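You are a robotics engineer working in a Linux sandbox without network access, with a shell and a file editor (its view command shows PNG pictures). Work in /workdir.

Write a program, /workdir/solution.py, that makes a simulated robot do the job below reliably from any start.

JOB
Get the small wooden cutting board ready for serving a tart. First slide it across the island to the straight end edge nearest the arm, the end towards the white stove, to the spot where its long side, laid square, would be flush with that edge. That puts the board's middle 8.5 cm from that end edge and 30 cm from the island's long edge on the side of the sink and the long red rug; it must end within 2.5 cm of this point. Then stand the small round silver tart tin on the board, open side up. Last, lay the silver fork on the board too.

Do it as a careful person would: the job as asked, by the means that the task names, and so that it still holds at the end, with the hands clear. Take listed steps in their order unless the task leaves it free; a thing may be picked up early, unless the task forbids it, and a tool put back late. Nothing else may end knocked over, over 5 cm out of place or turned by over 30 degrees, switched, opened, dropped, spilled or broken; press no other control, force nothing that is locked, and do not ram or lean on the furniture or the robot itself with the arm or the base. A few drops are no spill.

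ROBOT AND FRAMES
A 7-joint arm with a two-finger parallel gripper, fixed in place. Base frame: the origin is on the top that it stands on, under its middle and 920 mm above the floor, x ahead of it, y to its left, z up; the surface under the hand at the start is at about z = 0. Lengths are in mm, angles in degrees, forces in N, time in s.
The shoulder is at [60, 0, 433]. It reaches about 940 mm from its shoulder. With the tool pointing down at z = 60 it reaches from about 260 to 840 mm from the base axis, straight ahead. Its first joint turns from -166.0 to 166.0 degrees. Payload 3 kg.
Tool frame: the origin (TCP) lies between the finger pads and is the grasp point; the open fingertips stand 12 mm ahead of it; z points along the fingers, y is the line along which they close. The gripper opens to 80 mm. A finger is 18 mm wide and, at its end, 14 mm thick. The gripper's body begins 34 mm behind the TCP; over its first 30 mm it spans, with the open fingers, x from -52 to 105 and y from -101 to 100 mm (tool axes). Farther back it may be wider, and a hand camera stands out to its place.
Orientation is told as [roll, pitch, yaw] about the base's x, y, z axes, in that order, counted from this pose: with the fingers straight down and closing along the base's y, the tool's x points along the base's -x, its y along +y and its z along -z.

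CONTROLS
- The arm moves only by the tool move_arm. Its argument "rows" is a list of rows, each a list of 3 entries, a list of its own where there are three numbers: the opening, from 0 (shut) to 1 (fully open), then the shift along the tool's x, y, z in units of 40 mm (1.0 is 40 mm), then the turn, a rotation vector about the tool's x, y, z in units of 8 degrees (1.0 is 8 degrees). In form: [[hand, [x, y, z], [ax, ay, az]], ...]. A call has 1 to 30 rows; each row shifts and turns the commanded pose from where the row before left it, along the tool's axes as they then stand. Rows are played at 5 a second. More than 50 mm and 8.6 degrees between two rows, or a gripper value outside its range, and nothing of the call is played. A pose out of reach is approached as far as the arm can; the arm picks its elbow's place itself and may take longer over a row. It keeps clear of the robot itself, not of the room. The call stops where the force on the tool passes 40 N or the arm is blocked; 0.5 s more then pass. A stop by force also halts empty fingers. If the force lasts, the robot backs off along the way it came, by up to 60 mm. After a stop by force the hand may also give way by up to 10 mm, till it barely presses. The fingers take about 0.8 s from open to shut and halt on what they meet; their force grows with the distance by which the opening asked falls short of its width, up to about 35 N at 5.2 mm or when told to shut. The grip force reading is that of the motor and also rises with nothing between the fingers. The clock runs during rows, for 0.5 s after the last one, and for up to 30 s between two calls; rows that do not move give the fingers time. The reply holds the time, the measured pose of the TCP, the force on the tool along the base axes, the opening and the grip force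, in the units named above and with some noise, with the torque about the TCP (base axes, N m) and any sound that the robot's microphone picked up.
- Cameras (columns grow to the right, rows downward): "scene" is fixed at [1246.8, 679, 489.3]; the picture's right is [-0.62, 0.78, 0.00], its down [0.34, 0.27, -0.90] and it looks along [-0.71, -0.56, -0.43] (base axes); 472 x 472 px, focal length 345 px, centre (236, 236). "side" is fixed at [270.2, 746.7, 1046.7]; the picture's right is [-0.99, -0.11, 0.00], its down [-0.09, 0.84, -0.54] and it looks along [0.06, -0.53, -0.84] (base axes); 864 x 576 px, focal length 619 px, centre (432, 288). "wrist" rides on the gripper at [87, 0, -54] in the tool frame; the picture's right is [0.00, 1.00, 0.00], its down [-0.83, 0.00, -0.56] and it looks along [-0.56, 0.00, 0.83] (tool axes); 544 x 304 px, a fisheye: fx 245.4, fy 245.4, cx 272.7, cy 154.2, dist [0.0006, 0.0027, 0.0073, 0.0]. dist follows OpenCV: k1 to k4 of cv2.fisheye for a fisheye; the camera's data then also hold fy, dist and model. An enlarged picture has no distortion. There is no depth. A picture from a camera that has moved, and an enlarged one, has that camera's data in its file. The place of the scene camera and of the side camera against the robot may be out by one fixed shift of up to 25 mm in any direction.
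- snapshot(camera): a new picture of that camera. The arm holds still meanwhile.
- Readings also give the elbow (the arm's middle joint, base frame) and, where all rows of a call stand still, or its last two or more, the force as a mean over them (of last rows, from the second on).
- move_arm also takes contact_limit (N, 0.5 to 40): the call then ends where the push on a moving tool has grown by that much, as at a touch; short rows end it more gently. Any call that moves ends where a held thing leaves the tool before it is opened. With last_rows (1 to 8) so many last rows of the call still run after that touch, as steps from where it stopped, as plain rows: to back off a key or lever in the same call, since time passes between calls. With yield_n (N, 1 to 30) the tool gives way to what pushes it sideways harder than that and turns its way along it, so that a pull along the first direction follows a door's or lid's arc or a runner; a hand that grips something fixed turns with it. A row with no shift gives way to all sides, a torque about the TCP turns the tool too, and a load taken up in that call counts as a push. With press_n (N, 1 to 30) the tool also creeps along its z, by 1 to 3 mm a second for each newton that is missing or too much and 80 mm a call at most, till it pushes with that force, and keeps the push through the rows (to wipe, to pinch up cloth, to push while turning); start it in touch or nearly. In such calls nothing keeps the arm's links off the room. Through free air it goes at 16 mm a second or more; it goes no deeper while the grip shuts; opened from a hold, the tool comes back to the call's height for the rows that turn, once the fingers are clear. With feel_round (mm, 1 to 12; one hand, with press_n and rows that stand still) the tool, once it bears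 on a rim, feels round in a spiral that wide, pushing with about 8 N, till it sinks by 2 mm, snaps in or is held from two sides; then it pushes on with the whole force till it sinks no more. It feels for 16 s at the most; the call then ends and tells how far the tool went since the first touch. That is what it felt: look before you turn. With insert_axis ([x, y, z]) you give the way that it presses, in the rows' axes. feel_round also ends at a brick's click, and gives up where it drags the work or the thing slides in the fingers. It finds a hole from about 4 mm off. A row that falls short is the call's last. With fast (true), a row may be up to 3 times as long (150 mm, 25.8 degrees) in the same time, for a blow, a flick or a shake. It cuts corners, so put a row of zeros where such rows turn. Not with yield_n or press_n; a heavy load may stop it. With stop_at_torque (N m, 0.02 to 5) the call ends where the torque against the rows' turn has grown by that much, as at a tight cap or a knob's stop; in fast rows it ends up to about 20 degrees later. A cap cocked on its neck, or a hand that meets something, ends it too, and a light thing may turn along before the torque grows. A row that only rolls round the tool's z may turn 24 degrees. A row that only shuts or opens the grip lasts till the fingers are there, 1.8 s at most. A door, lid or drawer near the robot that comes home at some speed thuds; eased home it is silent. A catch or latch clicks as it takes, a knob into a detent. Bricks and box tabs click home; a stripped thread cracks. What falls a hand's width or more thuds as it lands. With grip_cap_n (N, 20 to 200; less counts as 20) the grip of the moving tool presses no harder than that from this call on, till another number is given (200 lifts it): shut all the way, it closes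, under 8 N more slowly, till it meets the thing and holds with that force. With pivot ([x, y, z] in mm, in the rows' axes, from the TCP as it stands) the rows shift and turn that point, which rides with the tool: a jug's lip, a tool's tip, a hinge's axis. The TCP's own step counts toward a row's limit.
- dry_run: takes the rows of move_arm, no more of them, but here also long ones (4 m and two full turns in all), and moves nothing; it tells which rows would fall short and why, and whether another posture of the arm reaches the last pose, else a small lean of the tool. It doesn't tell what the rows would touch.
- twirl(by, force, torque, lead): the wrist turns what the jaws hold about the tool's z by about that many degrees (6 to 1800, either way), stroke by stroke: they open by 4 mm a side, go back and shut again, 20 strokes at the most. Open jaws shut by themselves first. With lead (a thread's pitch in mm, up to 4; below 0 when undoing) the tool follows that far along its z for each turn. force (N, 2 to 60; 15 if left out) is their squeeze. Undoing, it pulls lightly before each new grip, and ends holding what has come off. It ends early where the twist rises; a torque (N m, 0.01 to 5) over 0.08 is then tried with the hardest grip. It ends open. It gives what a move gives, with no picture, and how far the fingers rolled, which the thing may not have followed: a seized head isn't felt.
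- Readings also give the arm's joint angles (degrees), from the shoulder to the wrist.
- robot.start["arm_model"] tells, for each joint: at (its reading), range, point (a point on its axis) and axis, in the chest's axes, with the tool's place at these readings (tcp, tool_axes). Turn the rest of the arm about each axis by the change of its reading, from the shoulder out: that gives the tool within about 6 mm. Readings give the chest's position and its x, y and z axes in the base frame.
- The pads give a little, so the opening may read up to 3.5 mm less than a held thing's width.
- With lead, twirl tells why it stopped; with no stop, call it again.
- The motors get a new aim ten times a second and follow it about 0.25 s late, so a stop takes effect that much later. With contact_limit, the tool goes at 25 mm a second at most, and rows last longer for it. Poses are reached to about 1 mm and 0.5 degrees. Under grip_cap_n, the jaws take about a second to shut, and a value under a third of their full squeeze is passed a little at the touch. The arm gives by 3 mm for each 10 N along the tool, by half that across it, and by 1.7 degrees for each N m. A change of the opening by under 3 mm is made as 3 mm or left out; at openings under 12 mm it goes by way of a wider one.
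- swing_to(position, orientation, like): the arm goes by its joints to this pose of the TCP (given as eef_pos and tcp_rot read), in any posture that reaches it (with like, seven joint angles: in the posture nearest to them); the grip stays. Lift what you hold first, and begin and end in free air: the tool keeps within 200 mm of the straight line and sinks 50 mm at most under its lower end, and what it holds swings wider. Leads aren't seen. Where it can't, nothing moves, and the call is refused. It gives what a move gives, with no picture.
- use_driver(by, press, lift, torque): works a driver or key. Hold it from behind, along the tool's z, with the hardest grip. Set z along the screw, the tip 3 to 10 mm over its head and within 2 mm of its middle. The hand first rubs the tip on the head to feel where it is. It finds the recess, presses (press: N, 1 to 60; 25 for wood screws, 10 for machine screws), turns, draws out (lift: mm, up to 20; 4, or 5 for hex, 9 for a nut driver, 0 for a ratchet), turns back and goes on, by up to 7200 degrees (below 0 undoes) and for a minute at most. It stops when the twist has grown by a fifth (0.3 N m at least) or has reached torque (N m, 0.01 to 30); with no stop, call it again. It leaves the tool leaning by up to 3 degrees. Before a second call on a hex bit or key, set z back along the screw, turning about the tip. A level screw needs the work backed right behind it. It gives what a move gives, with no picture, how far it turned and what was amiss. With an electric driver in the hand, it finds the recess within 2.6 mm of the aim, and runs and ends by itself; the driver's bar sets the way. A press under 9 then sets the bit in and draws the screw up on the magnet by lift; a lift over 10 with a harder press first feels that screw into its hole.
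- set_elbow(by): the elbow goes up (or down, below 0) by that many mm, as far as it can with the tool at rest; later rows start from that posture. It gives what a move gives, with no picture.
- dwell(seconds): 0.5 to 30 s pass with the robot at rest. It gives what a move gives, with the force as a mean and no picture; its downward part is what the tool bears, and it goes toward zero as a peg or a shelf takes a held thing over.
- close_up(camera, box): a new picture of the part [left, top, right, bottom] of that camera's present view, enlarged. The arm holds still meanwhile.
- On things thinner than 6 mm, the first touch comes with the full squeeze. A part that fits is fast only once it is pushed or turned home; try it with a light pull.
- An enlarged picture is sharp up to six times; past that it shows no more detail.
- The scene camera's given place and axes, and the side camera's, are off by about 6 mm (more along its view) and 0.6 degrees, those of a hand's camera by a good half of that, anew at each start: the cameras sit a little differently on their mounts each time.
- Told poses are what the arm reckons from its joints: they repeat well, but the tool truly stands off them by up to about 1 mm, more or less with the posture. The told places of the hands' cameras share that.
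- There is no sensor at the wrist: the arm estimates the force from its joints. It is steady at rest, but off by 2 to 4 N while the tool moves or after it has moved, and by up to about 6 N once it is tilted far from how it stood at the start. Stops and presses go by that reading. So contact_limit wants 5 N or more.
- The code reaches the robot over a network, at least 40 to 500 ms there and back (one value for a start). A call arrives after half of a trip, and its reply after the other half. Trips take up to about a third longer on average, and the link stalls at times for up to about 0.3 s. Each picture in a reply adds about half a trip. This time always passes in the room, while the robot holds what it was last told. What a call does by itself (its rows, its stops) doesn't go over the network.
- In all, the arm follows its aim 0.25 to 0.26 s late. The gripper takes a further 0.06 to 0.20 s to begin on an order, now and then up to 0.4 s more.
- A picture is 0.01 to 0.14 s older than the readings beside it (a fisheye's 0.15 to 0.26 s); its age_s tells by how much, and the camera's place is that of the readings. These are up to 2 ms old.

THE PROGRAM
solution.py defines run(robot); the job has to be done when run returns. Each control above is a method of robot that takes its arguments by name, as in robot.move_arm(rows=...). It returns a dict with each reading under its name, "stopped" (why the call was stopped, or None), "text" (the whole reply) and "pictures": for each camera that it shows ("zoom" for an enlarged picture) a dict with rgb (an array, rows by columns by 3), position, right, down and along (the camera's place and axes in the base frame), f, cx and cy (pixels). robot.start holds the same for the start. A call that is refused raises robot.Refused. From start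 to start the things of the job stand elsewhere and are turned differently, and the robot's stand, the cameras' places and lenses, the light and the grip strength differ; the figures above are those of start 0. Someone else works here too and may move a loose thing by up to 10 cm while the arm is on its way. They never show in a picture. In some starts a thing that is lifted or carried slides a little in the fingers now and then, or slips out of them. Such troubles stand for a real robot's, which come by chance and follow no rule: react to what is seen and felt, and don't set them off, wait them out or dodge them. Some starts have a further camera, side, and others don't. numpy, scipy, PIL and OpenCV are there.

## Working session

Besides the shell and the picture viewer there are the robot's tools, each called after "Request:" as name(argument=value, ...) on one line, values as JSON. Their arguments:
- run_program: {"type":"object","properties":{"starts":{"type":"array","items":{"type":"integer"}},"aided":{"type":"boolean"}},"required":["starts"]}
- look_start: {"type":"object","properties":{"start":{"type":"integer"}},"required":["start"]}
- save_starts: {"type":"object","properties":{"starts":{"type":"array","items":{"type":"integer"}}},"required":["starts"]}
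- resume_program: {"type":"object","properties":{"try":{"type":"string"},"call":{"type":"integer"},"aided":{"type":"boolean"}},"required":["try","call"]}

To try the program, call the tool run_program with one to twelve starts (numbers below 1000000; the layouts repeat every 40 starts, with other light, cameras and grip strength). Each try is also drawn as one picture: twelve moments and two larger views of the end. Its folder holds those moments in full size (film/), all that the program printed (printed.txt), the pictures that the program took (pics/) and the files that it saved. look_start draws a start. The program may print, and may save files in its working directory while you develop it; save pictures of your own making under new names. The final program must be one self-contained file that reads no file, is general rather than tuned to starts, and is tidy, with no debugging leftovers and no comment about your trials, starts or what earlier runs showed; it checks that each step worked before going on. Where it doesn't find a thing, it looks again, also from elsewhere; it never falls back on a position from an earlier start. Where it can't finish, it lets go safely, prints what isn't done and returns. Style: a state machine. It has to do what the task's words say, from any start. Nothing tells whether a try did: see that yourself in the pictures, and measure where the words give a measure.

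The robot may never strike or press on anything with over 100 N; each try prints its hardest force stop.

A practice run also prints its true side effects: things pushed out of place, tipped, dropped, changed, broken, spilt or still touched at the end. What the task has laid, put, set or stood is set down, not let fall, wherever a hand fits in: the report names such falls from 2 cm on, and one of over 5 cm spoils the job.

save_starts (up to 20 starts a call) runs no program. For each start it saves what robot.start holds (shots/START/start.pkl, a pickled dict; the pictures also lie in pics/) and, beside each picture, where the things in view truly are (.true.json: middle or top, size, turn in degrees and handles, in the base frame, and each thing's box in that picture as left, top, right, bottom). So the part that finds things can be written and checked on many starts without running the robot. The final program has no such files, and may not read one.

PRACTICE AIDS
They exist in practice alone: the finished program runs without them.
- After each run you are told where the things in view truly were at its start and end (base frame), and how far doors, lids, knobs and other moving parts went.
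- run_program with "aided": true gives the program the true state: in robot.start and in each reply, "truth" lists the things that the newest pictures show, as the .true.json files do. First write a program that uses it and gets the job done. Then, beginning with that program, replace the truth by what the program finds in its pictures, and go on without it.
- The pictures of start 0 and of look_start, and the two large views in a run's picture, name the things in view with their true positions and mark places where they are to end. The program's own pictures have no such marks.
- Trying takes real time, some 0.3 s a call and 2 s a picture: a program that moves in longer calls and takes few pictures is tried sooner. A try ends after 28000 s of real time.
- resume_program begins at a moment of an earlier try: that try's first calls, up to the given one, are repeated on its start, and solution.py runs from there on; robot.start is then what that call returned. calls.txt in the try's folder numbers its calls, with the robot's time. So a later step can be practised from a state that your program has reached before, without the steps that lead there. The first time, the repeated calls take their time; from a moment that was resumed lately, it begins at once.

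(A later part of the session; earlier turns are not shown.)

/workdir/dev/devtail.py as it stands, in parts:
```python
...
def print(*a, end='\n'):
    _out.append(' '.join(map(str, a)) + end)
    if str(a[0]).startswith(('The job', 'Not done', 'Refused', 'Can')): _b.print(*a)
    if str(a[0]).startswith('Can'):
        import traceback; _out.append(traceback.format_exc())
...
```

Request:
run_program(starts=[310,311,312,313,314,315,316,317,318,319])

```text
start 310: the program ran to its end; ended at 191 s after 105 calls; force stops 0; side effects: none; picture: runs/043_start310/film.png
truly, at the start (base frame, mm): bread board middle [182.0, 390.0, 11.0], turned -45.0 degrees; island end top [389.0, 92.0, 0.0], turned -45.0 degrees; tart tin middle [835.0, -36.0, 12.0], turned 117.0 degrees; silver fork middle [887.0, -135.0, 5.0], turned 42.0 degrees; walnut middle [591.0, -119.0, 13.0], turned -58.0 degrees; cake plate middle [539.0, -313.0, 17.0], turned -45.0 degrees; knob middle [184.0, -240.0, 275.0], turned -45.0 degrees; cake plate middle [539.0, -312.0, 10.0], turned -45.0 degrees; kitchen roll middle [184.0, -240.0, 125.0], turned -45.0 degrees; wooden spoon middle [672.0, 64.0, 4.0], turned 40.0 degrees; silver soup spoon middle [707.0, -212.0, 4.0], turned -40.0 degrees; dish cloth middle [469.0, 170.0, 1.0], its own corners [[304.0, 161.0, 1.0], [472.0, 8.0, 1.0], [627.0, 177.0, 1.0], [459.0, 330.0, 1.0]], 100% lying open; kitchen roll stand middle [184.0, -240.0, 138.0], turned -45.0 degrees; walnut middle [789.0, 65.0, 13.0], turned -52.0 degrees
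truly, at the end (base frame, mm): bread board middle [469.0, 569.0, 11.0], turned -45.0 degrees; island end top [389.0, 92.0, 0.0], turned -45.0 degrees; tart tin middle [451.0, 608.0, 34.0], turned -173.0 degrees; silver fork middle [435.0, 528.0, 27.0], turned 135.0 degrees; dish cloth middle [469.0, 170.0, 1.0], its own corners [[304.0, 161.0, 1.0], [472.0, 8.0, 1.0], [627.0, 177.0, 1.0], [459.0, 330.0, 1.0]], 100% lying open
truly, parts that move: second island drawer slides from 0 (shut) to 390 (open) mm: 0 at the start, 0 to 0 on the way, 0 at the end
The job is done.

start 311: the program ran to its end; ended at 196 s after 110 calls; force stops 1, the hardest at 40 N; side effects: none; picture: runs/043_start311/film.png
truly, at the start (base frame, mm): bread board middle [49.0, 380.0, 11.0], turned -45.0 degrees; island end top [354.0, 127.0, 0.0], turned -45.0 degrees; tart tin middle [730.0, -12.0, 12.0], turned -153.0 degrees; silver fork middle [899.0, -71.0, 5.0], turned 33.0 degrees; dish cloth middle [434.0, 205.0, 1.0], its own corners [[268.0, 196.0, 1.0], [436.0, 43.0, 1.0], [592.0, 212.0, 1.0], [424.0, 365.0, 1.0]], 100% lying open; top island drawer middle [125.0, 441.0, -174.0], slid to 0.0 (shut 0.0, open 390.0)
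truly, at the end (base frame, mm): bread board middle [433.0, 607.0, 11.0], turned -45.0 degrees; island end top [354.0, 127.0, 0.0], turned -45.0 degrees; tart tin middle [416.0, 653.0, 34.0], turned -98.0 degrees; silver fork middle [398.0, 567.0, 27.0], turned 134.0 degrees; dish cloth middle [434.0, 205.0, 1.0], its own corners [[268.0, 196.0, 1.0], [436.0, 43.0, 1.0], [592.0, 212.0, 1.0], [424.0, 365.0, 1.0]], 100% lying open
truly, parts that move: top island drawer slides from 0 (shut) to 390 (open) mm: 0 at the start, 0 to 0 on the way, 0 at the end; bowl drawer slides from 0 (shut) to 390 (open) mm: 0 at the start, 0 to 0 on the way, 0 at the end; second island drawer slides from 0 (shut) to 390 (open) mm: 0 at the start, 0 to 0 on the way, 0 at the end
The job is done.

start 312: the program ran to its end; ended at 199 s after 91 calls; force stops 0; side effects: none; picture: runs/043_start312/film.png
truly, at the start (base frame, mm): bread board middle [230.0, 460.0, 11.0], turned -45.0 degrees; island end top [354.0, 127.0, 0.0], turned -45.0 degrees; tart tin middle [759.0, -34.0, 12.0], turned -50.0 degrees; silver fork middle [705.0, -114.0, 5.0], turned -44.0 degrees; walnut middle [556.0, -84.0, 13.0], turned -58.0 degrees; cake plate middle [504.0, -277.0, 17.0], turned -45.0 degrees; cake plate middle [504.0, -277.0, 10.0], turned -45.0 degrees; silver soup spoon middle [672.0, -177.0, 4.0], turned -40.0 degrees; kitchen roll middle [149.0, -205.0, 125.0], turned -45.0 degrees; wooden spoon middle [636.0, 99.0, 4.0], turned 40.0 degrees; dish cloth middle [434.0, 206.0, 1.0], its own corners [[268.0, 196.0, 1.0], [436.0, 44.0, 1.0], [591.0, 212.0, 1.0], [423.0, 365.0, 1.0]], 100% lying open; kitchen roll stand middle [149.0, -205.0, 138.0],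 turned -45.0 degrees; walnut middle [754.0, 101.0, 13.0], turned -52.0 degrees
truly, at the end (base frame, mm): bread board middle [433.0, 608.0, 11.0], turned -45.0 degrees; island end top [354.0, 127.0, 0.0], turned -45.0 degrees; tart tin middle [417.0, 652.0, 34.0], turned 2.0 degrees; silver fork middle [398.0, 570.0, 27.0], turned 134.0 degrees; dish cloth middle [434.0, 206.0, 1.0], its own corners [[268.0, 196.0, 1.0], [436.0, 44.0, 1.0], [591.0, 212.0, 1.0], [423.0, 365.0, 1.0]], 100% lying open
truly, parts that move: top island drawer slides from 0 (shut) to 390 (open) mm: 0 at the start, 0 to 0 on the way, 0 at the end; second island drawer slides from 0 (shut) to 390 (open) mm: 0 at the start, 0 to 0 on the way, 0 at the end
The job is done.

start 313: the program ran to its end; ended at 234 s after 119 calls; force stops 0; side effects: none; picture: runs/043_start313/film.png
truly, at the start (base frame, mm): bread board middle [235.0, 489.0, 11.0], turned -45.0 degrees; island end top [354.0, 127.0, 0.0], turned -45.0 degrees; tart tin middle [809.0, -92.0, 12.0], turned -70.0 degrees; silver fork middle [890.0, 25.0, 5.0], turned -52.0 degrees; dish cloth middle [434.0, 206.0, 1.0], its own corners [[268.0, 196.0, 1.0], [436.0, 44.0, 1.0], [591.0, 212.0, 1.0], [423.0, 365.0, 1.0]], 100% lying open
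truly, at the end (base frame, mm): bread board middle [428.0, 600.0, 11.0], turned -46.0 degrees; island end top [354.0, 127.0, 0.0], turned -45.0 degrees; tart tin middle [407.0, 643.0, 34.0], turned -2.0 degrees; silver fork middle [390.0, 563.0, 27.0], turned 133.0 degrees; dish cloth middle [434.0, 206.0, 1.0], its own corners [[268.0, 196.0, 1.0], [436.0, 44.0, 1.0], [591.0, 212.0, 1.0], [423.0, 365.0, 1.0]], 100% lying open
truly, parts that move: top island drawer slides from 0 (shut) to 390 (open) mm: 0 at the start, 0 to 0 on the way, 0 at the end; second island drawer slides from 0 (shut) to 390 (open) mm: 0 at the start, 0 to 0 on the way, 0 at the end
The job is done.

start 314: the program ran to its end; ended at 164 s after 87 calls; force stops 0; side effects: none; picture: runs/043_start314/film.png
truly, at the start (base frame, mm): bread board middle [194.0, 541.0, 11.0], turned -45.0 degrees; island end top [354.0, 127.0, 0.0], turned -45.0 degrees; tart tin middle [779.0, -10.0, 12.0], turned 67.0 degrees; silver fork middle [680.0, -80.0, 5.0], turned 125.0 degrees; walnut middle [556.0, -84.0, 13.0], turned -58.0 degrees; wooden spoon middle [636.0, 99.0, 4.0], turned 40.0 degrees; cake plate middle [504.0, -278.0, 17.0], turned -45.0 degrees; cake plate middle [504.0, -277.0, 10.0], turned -45.0 degrees; silver soup spoon middle [672.0, -177.0, 4.0], turned -40.0 degrees; dish cloth middle [434.0, 205.0, 1.0], its own corners [[268.0, 196.0, 1.0], [436.0, 43.0, 1.0], [592.0, 212.0, 1.0], [424.0, 365.0, 1.0]], 100% lying open; kitchen roll middle [148.0, -205.0, 125.0], turned -45.0 degrees; walnut middle [754.0, 101.0, 13.0], turned -52.0 degrees; kitchen roll stand middle [148.0, -205.0, 138.0], turned -45.0 degrees
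truly, at the end (base frame, mm): bread board middle [433.0, 609.0, 11.0], turned -44.0 degrees; island end top [354.0, 127.0, 0.0], turned -45.0 degrees; tart tin middle [417.0, 655.0, 34.0], turned 122.0 degrees; silver fork middle [387.0, 568.0, 27.0], turned -44.0 degrees; dish cloth middle [434.0, 205.0, 1.0], its own corners [[268.0, 196.0, 1.0], [436.0, 43.0, 1.0], [592.0, 212.0, 1.0], [424.0, 365.0, 1.0]], 100% lying open
truly, parts that move: top island drawer slides from 0 (shut) to 390 (open) mm: 0 at the start, 0 to 0 on the way, 0 at the end; second island drawer slides from 0 (shut) to 390 (open) mm: 0 at the start, 0 to 0 on the way, 0 at the end
The job is done.

start 315: the program ran to its end; ended at 195 s after 102 calls; force stops 1, the hardest at 40 N; side effects: none; picture: runs/043_start315/film.png
truly, at the start (base frame, mm): bread board middle [363.0, 308.0, 11.0], turned -90.0 degrees; island end top [190.0, -210.0, 0.0], turned -90.0 degrees; tart tin middle [573.0, -684.0, 12.0], turned -137.0 degrees; silver fork middle [260.0, -640.0, 5.0], turned -94.0 degrees; wooden spoon middle [370.0, -430.0, 4.0], turned -5.0 degrees; dish cloth middle [302.0, -212.0, 1.0], its own corners [[178.0, -101.0, 1.0], [189.0, -328.0, 1.0], [418.0, -318.0, 1.0], [407.0, -92.0, 1.0]], 100% lying open; walnut middle [454.0, -512.0, 13.0], turned -97.0 degrees; walnut middle [184.0, -502.0, 13.0], turned -103.0 degrees; walnut middle [544.0, -532.0, 13.0], turned -91.0 degrees; silver soup spoon middle [200.0, -650.0, 4.0], turned -85.0 degrees
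truly, at the end (base frame, mm): bread board middle [585.0, 72.0, 11.0], turned -90.0 degrees; island end top [190.0, -210.0, 0.0], turned -90.0 degrees; tart tin middle [602.0, 113.0, 34.0], turned -84.0 degrees; silver fork middle [534.0, 71.0, 27.0], turned 89.0 degrees; dish cloth middle [302.0, -212.0, 1.0], its own corners [[178.0, -101.0, 1.0], [189.0, -328.0, 1.0], [418.0, -318.0, 1.0], [407.0, -92.0, 1.0]], 100% lying open
truly, parts that move: top island drawer slides from 0 (shut) to 390 (open) mm: 0 at the start, 0 to 0 on the way, 0 at the end; second island drawer slides from 0 (shut) to 390 (open) mm: 0 at the start, 0 to 0 on the way, 0 at the end
The job is done.

start 316: the program ran to its end; ended at 175 s after 93 calls; force stops 1, the hardest at 40 N; side effects: none; picture: runs/043_start316/film.png
truly, at the start (base frame, mm): bread board middle [99.0, 379.0, 11.0], turned -45.0 degrees; island end top [389.0, 92.0, 0.0], turned -45.0 degrees; tart tin middle [854.0, -56.0, 12.0], turned -171.0 degrees; silver fork middle [813.0, -183.0, 5.0], turned 137.0 degrees; walnut middle [591.0, -119.0, 13.0], turned -58.0 degrees; wooden spoon middle [672.0, 64.0, 4.0], turned 40.0 degrees; knob middle [184.0, -240.0, 275.0], turned -45.0 degrees; dish cloth middle [469.0, 170.0, 1.0], its own corners [[304.0, 161.0, 1.0], [472.0, 8.0, 1.0], [627.0, 177.0, 1.0], [459.0, 330.0, 1.0]], 100% lying open; cake plate middle [539.0, -313.0, 17.0], turned -45.0 degrees; cake plate middle [539.0, -312.0, 10.0], turned -45.0 degrees; kitchen roll middle [184.0, -240.0, 125.0], turned -45.0 degrees; silver soup spoon middle [707.0, -212.0, 4.0], turned -40.0 degrees; walnut middle [789.0, 65.0, 13.0], turned -52.0 degrees
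truly, at the end (base frame, mm): bread board middle [468.0, 568.0, 11.0], turned -45.0 degrees; island end top [389.0, 92.0, 0.0], turned -45.0 degrees; tart tin middle [451.0, 608.0, 34.0], turned -109.0 degrees; silver fork middle [426.0, 524.0, 27.0], turned -45.0 degrees; dish cloth middle [469.0, 170.0, 1.0], its own corners [[304.0, 161.0, 1.0], [472.0, 8.0, 1.0], [627.0, 177.0, 1.0], [459.0, 330.0, 1.0]], 100% lying open
truly, parts that move: second island drawer slides from 0 (shut) to 390 (open) mm: 0 at the start, 0 to 0 on the way, 0 at the end
The job is done.

start 317: the program ran to its end; ended at 193 s after 94 calls; force stops 0; side effects: none; picture: runs/043_start317/film.png
truly, at the start (base frame, mm): bread board middle [315.0, 540.0, 11.0], turned -45.0 degrees; island end top [354.0, 57.0, 0.0], turned -45.0 degrees; tart tin middle [923.0, -68.0, 12.0], turned 176.0 degrees; silver fork middle [733.0, -232.0, 5.0], turned -45.0 degrees; dish cloth middle [434.0, 135.0, 1.0], its own corners [[268.0, 125.0, 1.0], [436.0, -27.0, 1.0], [592.0, 141.0, 1.0], [424.0, 294.0, 1.0]], 100% lying open; wooden spoon middle [636.0, 28.0, 4.0], turned 40.0 degrees
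truly, at the end (base frame, mm): bread board middle [427.0, 538.0, 11.0], turned -45.0 degrees; island end top [354.0, 57.0, 0.0], turned -45.0 degrees; tart tin middle [406.0, 582.0, 34.0], turned -117.0 degrees; silver fork middle [391.0, 499.0, 27.0], turned 134.0 degrees; dish cloth middle [434.0, 135.0, 1.0], its own corners [[268.0, 125.0, 1.0], [436.0, -27.0, 1.0], [592.0, 141.0, 1.0], [424.0, 294.0, 1.0]], 100% lying open
The job is done.

start 318: the program ran to its end; ended at 242 s after 135 calls; force stops 0; side effects: none; picture: runs/043_start318/film.png
truly, at the start (base frame, mm): bread board middle [317.0, 157.0, 11.0], turned -90.0 degrees; island end top [290.0, -110.0, 0.0], turned -90.0 degrees; tart tin middle [652.0, -579.0, 12.0], turned 6.0 degrees; silver fork middle [360.0, -540.0, 5.0], turned -94.0 degrees; dish cloth middle [402.0, -112.0, 1.0], its own corners [[278.0, -1.0, 1.0], [289.0, -228.0, 1.0], [518.0, -218.0, 1.0], [507.0, 8.0, 1.0]], 100% lying open; wooden spoon middle [470.0, -330.0, 4.0], turned -5.0 degrees; walnut middle [554.0, -412.0, 13.0], turned -97.0 degrees; walnut middle [284.0, -402.0, 13.0], turned -103.0 degrees; walnut middle [644.0, -432.0, 13.0], turned -91.0 degrees
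truly, at the end (base frame, mm): bread board middle [680.0, 168.0, 11.0], turned -94.0 degrees; island end top [290.0, -110.0, 0.0], turned -90.0 degrees; tart tin middle [699.0, 214.0, 34.0], turned 69.0 degrees; silver fork middle [625.0, 163.0, 27.0], turned 87.0 degrees; dish cloth middle [402.0, -112.0, 1.0], its own corners [[278.0, -1.0, 1.0], [289.0, -228.0, 1.0], [518.0, -218.0, 1.0], [507.0, 8.0, 1.0]], 100% lying open
The job is done.

start 319: the program ran to its end; ended at 178 s after 99 calls; force stops 1, the hardest at 40 N; side effects: none; picture: runs/043_start319/film.png
truly, at the start (base frame, mm): bread board middle [157.0, 496.0, 11.0], turned -45.0 degrees; island end top [354.0, 127.0, 0.0], turned -45.0 degrees; tart tin middle [716.0, -5.0, 12.0], turned -22.0 degrees; silver fork middle [831.0, -135.0, 5.0], turned -132.0 degrees; dish cloth middle [434.0, 206.0, 1.0], its own corners [[268.0, 196.0, 1.0], [436.0, 44.0, 1.0], [591.0, 212.0, 1.0], [423.0, 365.0, 1.0]], 100% lying open; wooden spoon middle [636.0, 99.0, 4.0], turned 40.0 degrees; walnut middle [754.0, 101.0, 13.0], turned -52.0 degrees; walnut middle [556.0, -84.0, 13.0], turned -58.0 degrees; walnut middle [831.0, 151.0, 13.0], turned -46.0 degrees
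truly, at the end (base frame, mm): bread board middle [434.0, 608.0, 11.0], turned -45.0 degrees; island end top [354.0, 127.0, 0.0], turned -45.0 degrees; tart tin middle [418.0, 651.0, 34.0], turned 32.0 degrees; silver fork middle [385.0, 566.0, 27.0], turned -46.0 degrees; dish cloth middle [434.0, 206.0, 1.0], its own corners [[268.0, 196.0, 1.0], [436.0, 44.0, 1.0], [591.0, 212.0, 1.0], [423.0, 365.0, 1.0]], 100% lying open
The job is done.
```

```bash
cd /workdir && cat > dev/check043.py <<'E'
import numpy as np,glob,re,cv2,json
D={ # board, yaw, top, topyaw, tin, fork, forkyaw
300:((364,538),-45,(283,57),-45,(348,580),(320,494),-46),301:((396,639),-46,(318,163),-45,(435,643),(358,604),133),
302:((431,603),-45,(354,127),-45,(416,646),(383,563),-44),303:((361,610),-45,(283,127),-45,(339,655),(315,568),-44),
304:((290,537),-45,(212,57),-45,(272,577),(254,483),-46),305:((398,570),-45,(318,92),-45,(378,611),(363,531),134),
306:((425,607),-44,(354,127),-45,(403,656),(394,565),137),307:((363,608),-45,(283,127),-45,(348,653),(318,564),-44),
308:((468,571),-45,(389,92),-45,(443,615),(440,525),-45),309:((582,177),-85,(190,-110),-90,(592,222),(521,157),-85),
310:((469,569),-45,(389,92),-45,(451,608),(435,528),135),311:((433,607),-45,(354,127),-45,(416,653),(398,567),134),
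312:((433,608),-45,(354,127),-45,(417,652),(398,570),134),313:((428,600),-46,(354,127),-45,(407,643),(390,563),133),
314:((433,609),-44,(354,127),-45,(417,655),(387,568),-44),315:((585,72),-90,(190,-210),-90,(602,113),(534,71),89),
316:((468,568),-45,(389,92),-45,(451,608),(426,524),-45),317:((427,538),-45,(354,57),-45,(406,582),(391,499),134),
318:((680,168),-94,(290,-110),-90,(699,214),(625,163),87),319:((434,608),-45,(354,127),-45,(418,651),(385,566),-46)}
def R(a):
    a=np.radians(a);return np.array([[np.cos(a),-np.sin(a)],[np.sin(a),np.cos(a)]])
ims=[]
for s,(b,y,t,ty,tin,f,fy) in D.items():
    g=np.array(t)+R(ty)@[-280.7,393.9]; d=glob.glob(f'runs/0[34][93]_start{s}')[0]
    calls=''.join({'move_arm':'m','snapshot':'S','dry_run':' D','close_up':'Z','swing_to':'w'}[l.split()[3]] for l in open(d+'/calls.txt') if l.strip())
    print(s,'miss %.1f'%np.linalg.norm(g-b),'askew',y-ty,'tin',np.round(R(y).T@(np.array(tin)-b)),'fork',np.round(R(y).T@(np.array(f)-b)),calls[calls.index(' D'):])
    im=cv2.imread(sorted(glob.glob(d+'/pics/*_wrist.png'))[-1])[10:250,110:430].copy(); cv2.putText(im,str(s),(4,18),0,0.6,(255,255,255),2); ims.append(im)
cv2.imwrite('dev/ends043.png',np.vstack([np.hstack(ims[i:i+5]) for i in range(0,20,5)]))
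E
python dev/check043.py
```

```text
300 miss 4.1 askew 0 tin [-41.  18.] fork [ -0. -62.]  DmmSmmmmmSmSmSmSmSmSmSZ DmSmm DmmmSmmmmmSmSZmmSZ DmSmm DmmmSmmmmmSmSZmSZ
301 miss 2.3 askew -1 tin [24. 31.] fork [ -1. -52.]  DmmSmmmmmS DmmSmmmmmSmSmSmSmSmSmSZ DmSmm DmmmSmmmmmSmSZmmSZ DmSmm DmmmSmmmmmSmSZmSZ
302 miss 3.2 askew 0 tin [-41.  20.] fork [ -6. -62.]  DmmSmmmmmS DmmSmmmmmSmSmSmSmSmSmSZ DmSmm DmmmSmmmmmmSmSZmSZ DmSmm DmmmSmmmmmSmSZmSZ
303 miss 6.3 askew 0 tin [-47.  16.] fork [ -3. -62.]  DmmSmmmmmSmSmSmSmSmSmSZ DmSmm DmmmSmmmmmmSmSZmmSZ DmSmm DmmSmmmmmSmSZmSZ
304 miss 3.6 askew 0 tin [-41.  16.] fork [ 13. -64.]  DmmSmmmmmSmSmSmSmSmSmmSZ DmSmm DmmmSmmmmmmSmSZmmSZ DmSmm DmmSmmmmmSmSZmSZ
305 miss 1.0 askew 0 tin [-43.  15.] fork [  3. -52.]  DmmSmmmmmS DmmSmmmmmSmSmSmSmSmSmSZ DmSmm DmmmSmmmmmmmSmSZmmSZ DmSmm DmmSmmmmmSmSZmSZ
306 miss 9.5 askew 1 tin [-50.  20.] fork [  7. -52.]  DmmSmmmmmSmSmSmSmSmSmmSZ DmSmm DmmmSmmmmmmSmSZmmSZ DmSmm DmmmSmmmmmSmSZmSZ
307 miss 4.0 askew 0 tin [-42.  21.] fork [ -1. -63.]  DmmSmmmmmSmSmSmSmSmSmSZ DmSmm DmmmSmmmmmmSmSZmSZ DmSmm DmmSmmmmmSmSZmSZ
308 miss 2.2 askew 0 tin [-49.  13.] fork [ 13. -52.]  DmmSmmS DmmSmmmmmSmSmSmSmSmSmSZ DmSmm DmmmSmmmmmmSmSZmmSZ DmSmm DmmmSmmmmmSmSZmSZ
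309 miss 6.6 askew 5 tin [-44.  14.] fork [ 15. -63.]  DmmSmmmmS DmmSmmmmmS DmmSmmmmmSmSmSmSmSmSmSZ DmSmm DmmmSmmmmmmmSmSZmwSZ DmSmm DmmSmmmmmSmSZmSZ
310 miss 0.0 askew 0 tin [-40.  15.] fork [  5. -53.]  DmmSmmmmmS DmmSmmmmmSmSmSmSmSmSmSZ DmSmm DmmmSmmmmmmmSmSZmSZ D DmmmmmmSZ DmSmm DmmmSmmmmmSmSZmSZ
311 miss 3.2 askew 0 tin [-45.  21.] fork [  4. -53.]  DmmSmmmmmS DmmSmmmmmSmSmSmSmSmSmSZ DmSmSZ DmSmm DmmmSmmmmmmSmSZmSZ D DmmmmmmSZ DmSmm DmmSmmmmmSmSZmSZ
312 miss 4.1 askew 0 tin [-42.  20.] fork [  2. -52.]  DmmSmmmmmSmSmSmSmSmSmSZ DmSmSZ DmSmm DmmmSmmmmmmSmSZmSZ DmSmm DmmmSmmmmmSmSZmSZ
313 miss 7.3 askew -1 tin [-46.  15.] fork [  0. -53.]  DmmmmSmS DmmSmmmmmSmSmSmSmSmSmSZ DmSmm DmmmmSmmSZ DmSmm DmmmSmmmmmmmmSmSZmSZ D DmmmmmmSZ DmSmm DmmSmmmmmSmSZmSZ
314 miss 5.1 askew 1 tin [-43.  22.] fork [ -5. -61.]  DmmSmmmmmSmSmSmSmSmSmmSZ DmSmm DmmmSmmmmmmSmSZmmSZ DmSmm DmmmSmmmmmSmSZmSZ
315 miss 1.7 askew 0 tin [-41.  17.] fork [  1. -51.]  DmmSmmS DmmSmmmmmS DmmSmmmmmSmSmSmSmSmSmSZ DmSmm DmmmSmmmmmmwSmSZmmSZ DmSmm DmmSmmmmmSmSZmSZ
316 miss 1.5 askew 0 tin [-40.  16.] fork [  1. -61.]  DmmSmmmmmS DmmSmmmmmSmSmSmSmSmSmSZ DmSmm DmmmSmmmmmmSmSZmSZ DmSmm DmmSmmmmmSmSZmSZ
317 miss 8.1 askew 0 tin [-46.  16.] fork [  2. -53.]  DmmSmmS DmmSmmmmmSmSmSmSmSmSmmSZ DmSmm DmmSmmmmmmSmSZmmwSZ DmSmm DmmmSmmmmmSmSZmSZ
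318 miss 4.7 askew -4 tin [-47.  16.] fork [  9. -55.]  DmmSmmmmmS DmmSmmmmmSmSmSmSmSmSmSZ DmSmm DmmmSmmmmmmSmSZmmSZ DmSmSZ DmSmm DmmmmSmSZmmSZ DmSmm DmmmmmSmSZmSZ DmSmm DmSmmmmmSmSZmSZ
319 miss 4.0 askew 0 tin [-42.  19.] fork [ -5. -64.]  DmmSmmmmmSmSmSmSmSmSmSZ DmSmm DmmmSmmmmmmSmSZmmSZZZZmSmSmSmSmSmSZ DmSmm DmmSmmmmmSmSZmSZ
```

View /workdir/dev/ends043.png

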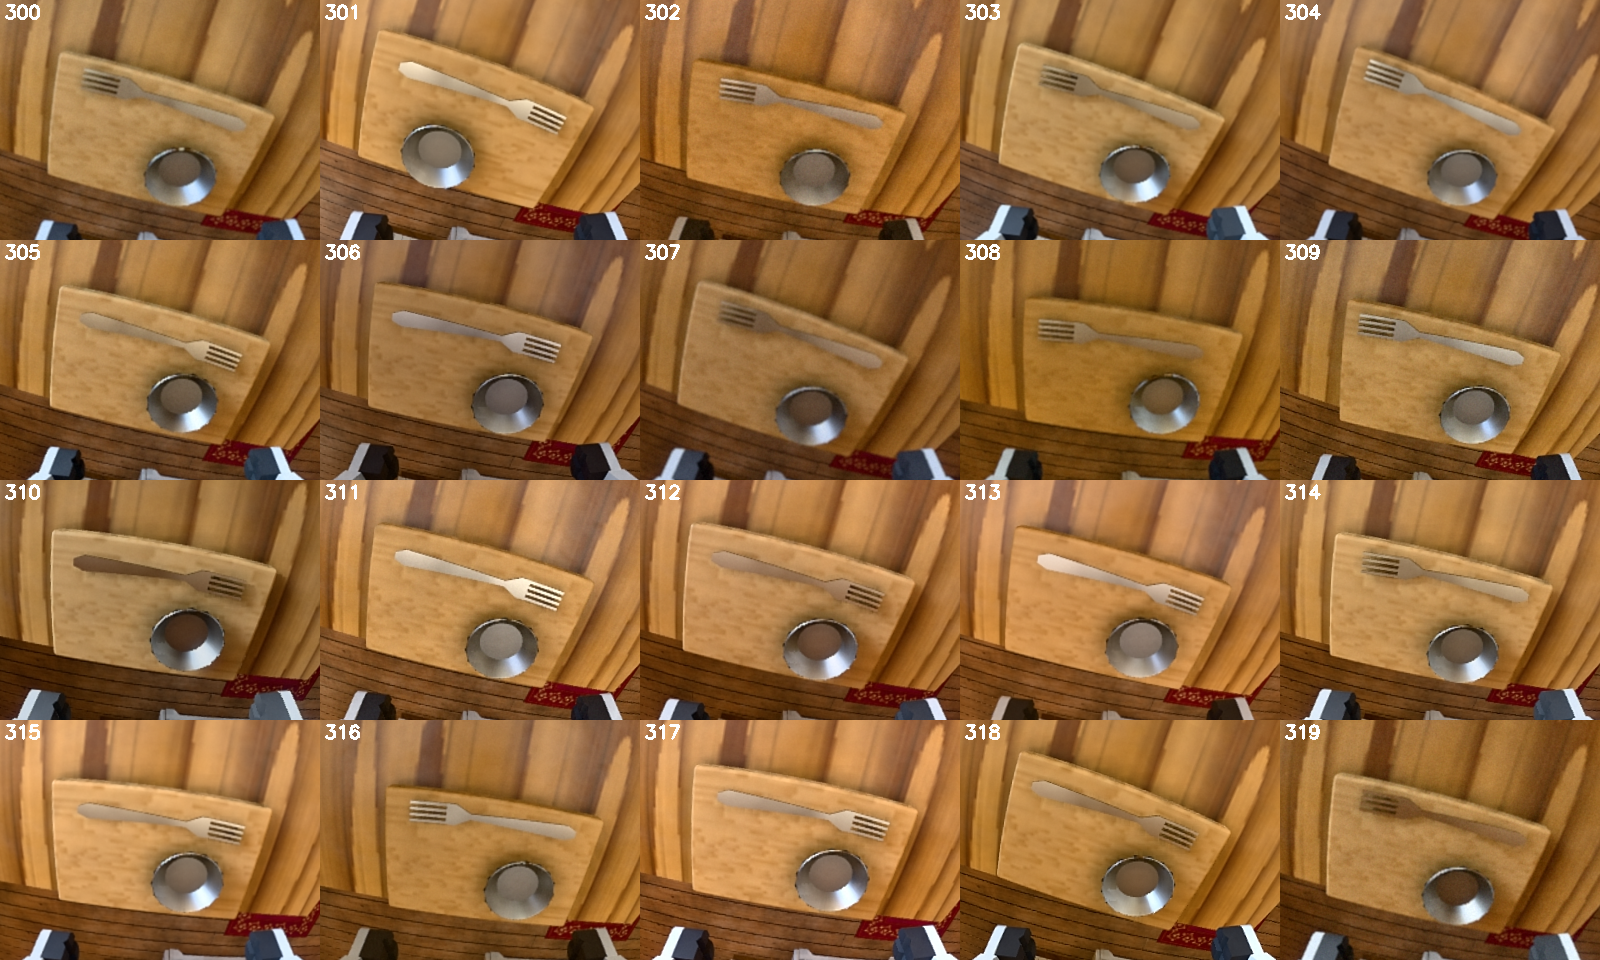

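```bash
cd /workdir && python - <<'E'
import glob,cv2,numpy as np,os
rows=[]
for d,lo in(('runs/039_start301',9),('runs/043_start313',9),('runs/043_start318',9)):
    P=sorted(glob.glob(d+'/pics/*_wrist.png')); print(d,len(P))
    sel={'301':P[-10:-4],'313':P[-16:-10],'318':P[-18:-6]}[d[-3:]]
    ims=[]
    for p in sel:
        im=cv2.resize(cv2.imread(p),(326,182),interpolation=cv2.INTER_AREA); cv2.putText(im,d[-3:]+' '+os.path.basename(p)[:3],(4,16),0,0.55,(255,255,255),2); ims.append(im)
    rows+=[np.hstack(ims[i:i+6]) for i in range(0,len(ims),6)]
cv2.imwrite('dev/slips043.png',np.vstack(rows))
E
md5sum solution.py
```

```text
runs/039_start301 28
runs/043_start313 32
runs/043_start318 38
e6e91f819c796b2dcfb8658b12cea8f6  solution.py
```

View /workdir/dev/slips043.png

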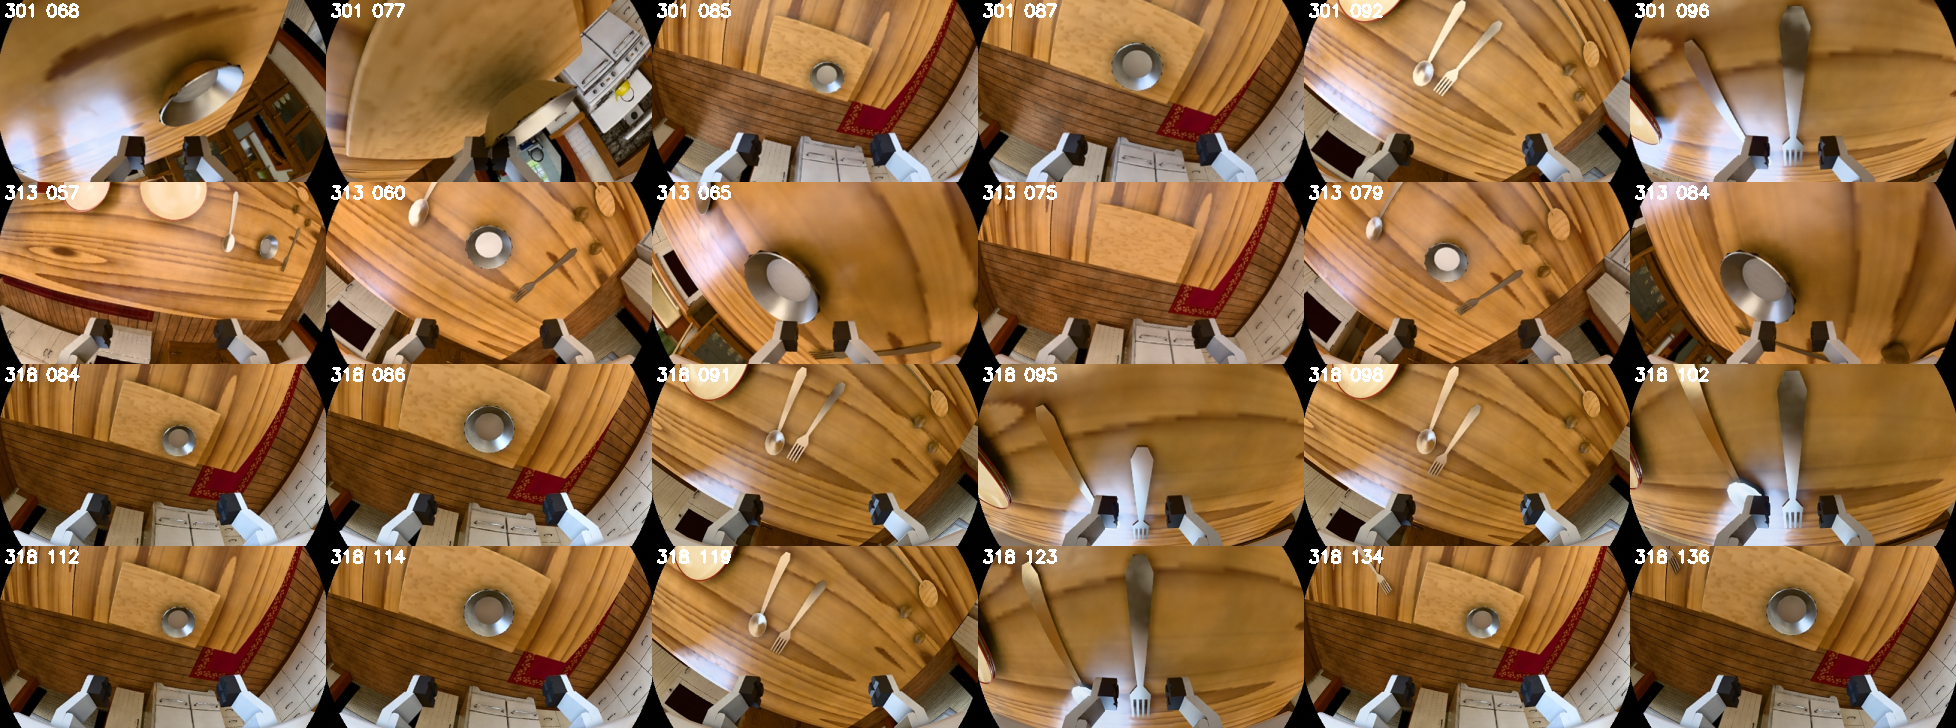

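```bash
cd /workdir && python - <<'E'
import glob,cv2,numpy as np,os
d='runs/039_start301'
P=sorted(glob.glob(d+'/pics/*_wrist.png'))[-7:]; ims=[]
for p in P:
    im=cv2.imread(p); cv2.putText(im,os.path.basename(p)[:3],(4,20),0,0.7,(255,255,255),2); ims.append(im)
ims=ims[:1]+ims[2:]
cv2.imwrite('dev/s301.png',np.vstack([np.hstack(ims[:3]),np.hstack(ims[3:6])]))
E
tail -28 runs/039_start301/calls.txt | tr '\n' ';'; ls runs/039_start301/film; ls runs/039_start301/pics | grep png | tail -22 | tr '\n' ' '
```

```text
68 127.3 s snapshot;69 127.7 s close_up;70 134.1 s move_arm;71 135.3 s move_arm;72 135.5 s snapshot;73 136.6 s close_up;74 136.9 s dry_run;75 140.2 s move_arm;76 140.3 s snapshot;77 144.2 s move_arm;78 145.8 s move_arm;79 146.1 s dry_run;80 152.7 s move_arm;81 156.4 s move_arm;82 157.6 s move_arm;83 157.8 s snapshot;84 158.7 s move_arm;85 162.7 s move_arm;86 164.2 s move_arm;87 165.8 s move_arm;88 169.7 s move_arm;89 169.8 s snapshot;90 172.2 s move_arm;91 172.3 s snapshot;92 172.7 s close_up;93 175.2 s move_arm;94 175.3 s snapshot;95 176.4 s close_up;00_0s.png
01_15s.png
02_36s.png
03_47s.png
04_60s.png
05_71s.png
06_90s.png
07_102s.png
08_117s.png
09_134s.png
10_163s.png
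11_177s.png
047_wrist.png 050_wrist.png 052_wrist.png 055_wrist.png 057_wrist.png 060_wrist.png 063_wrist.png 064_zoom.png 068_wrist.png 077_wrist.png 085_wrist.png 087_wrist.png 088_zoom.png 092_wrist.png 093_zoom.png 096_wrist.png 105_wrist.png 112_wrist.png 115_wrist.png 116_zoom.png 118_wrist.png 119_zoom.png 
```

View /workdir/dev/s301.png

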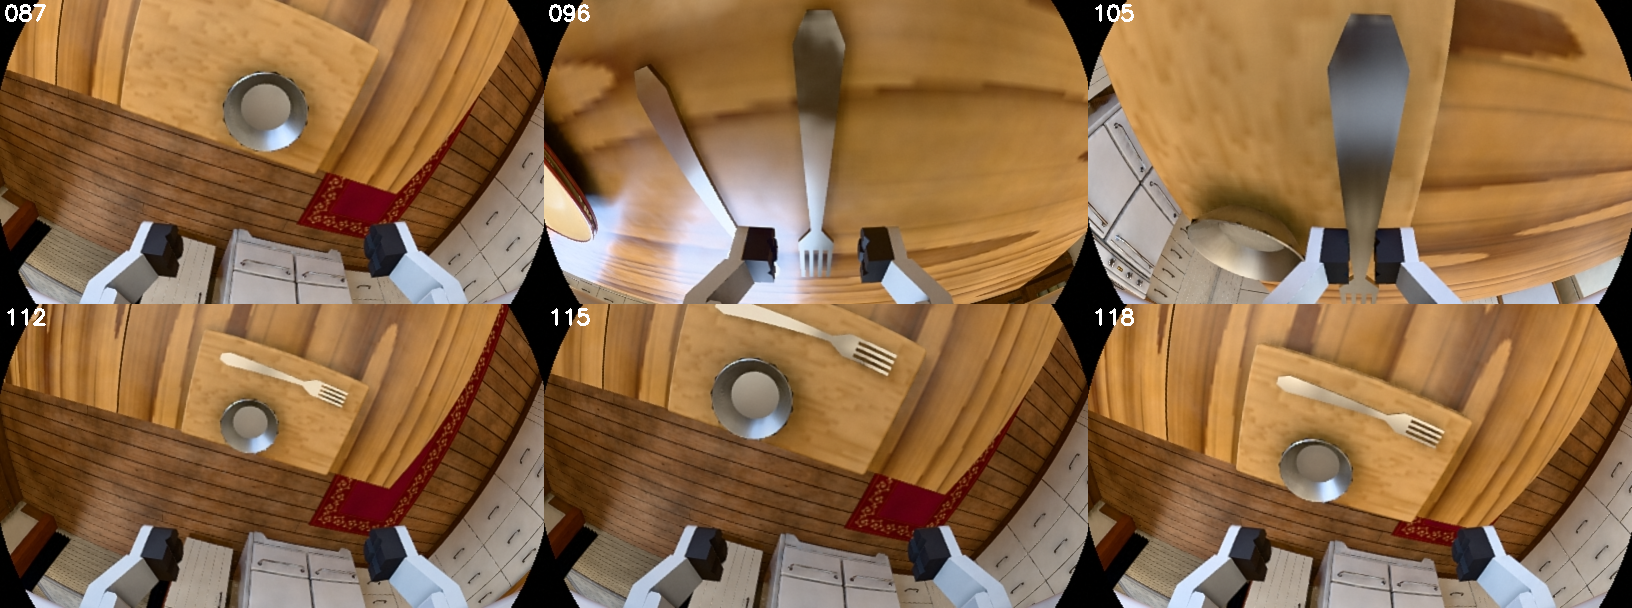

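View /workdir/runs/039_start301/film.png

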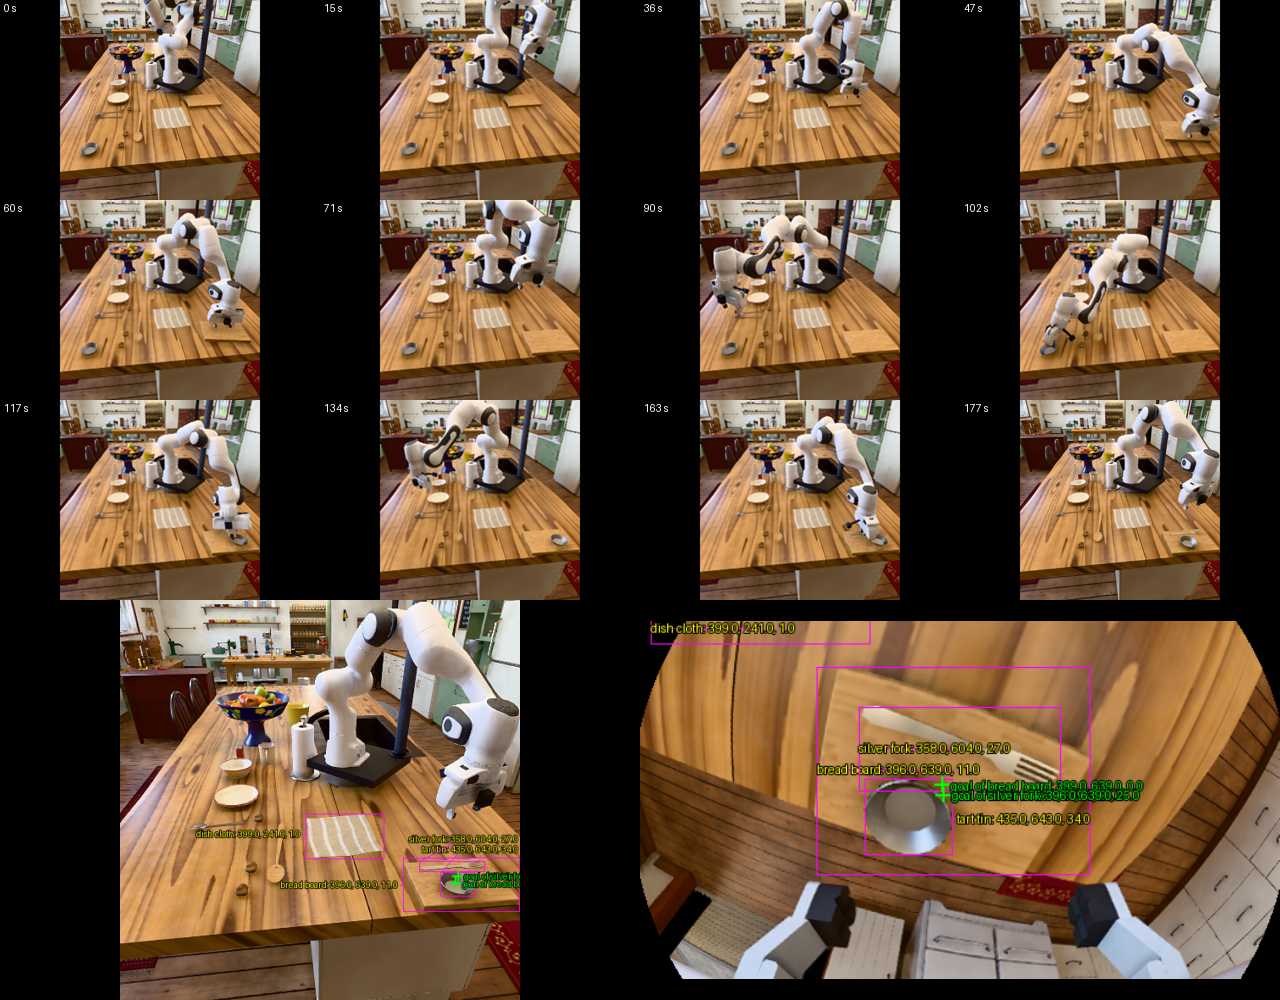

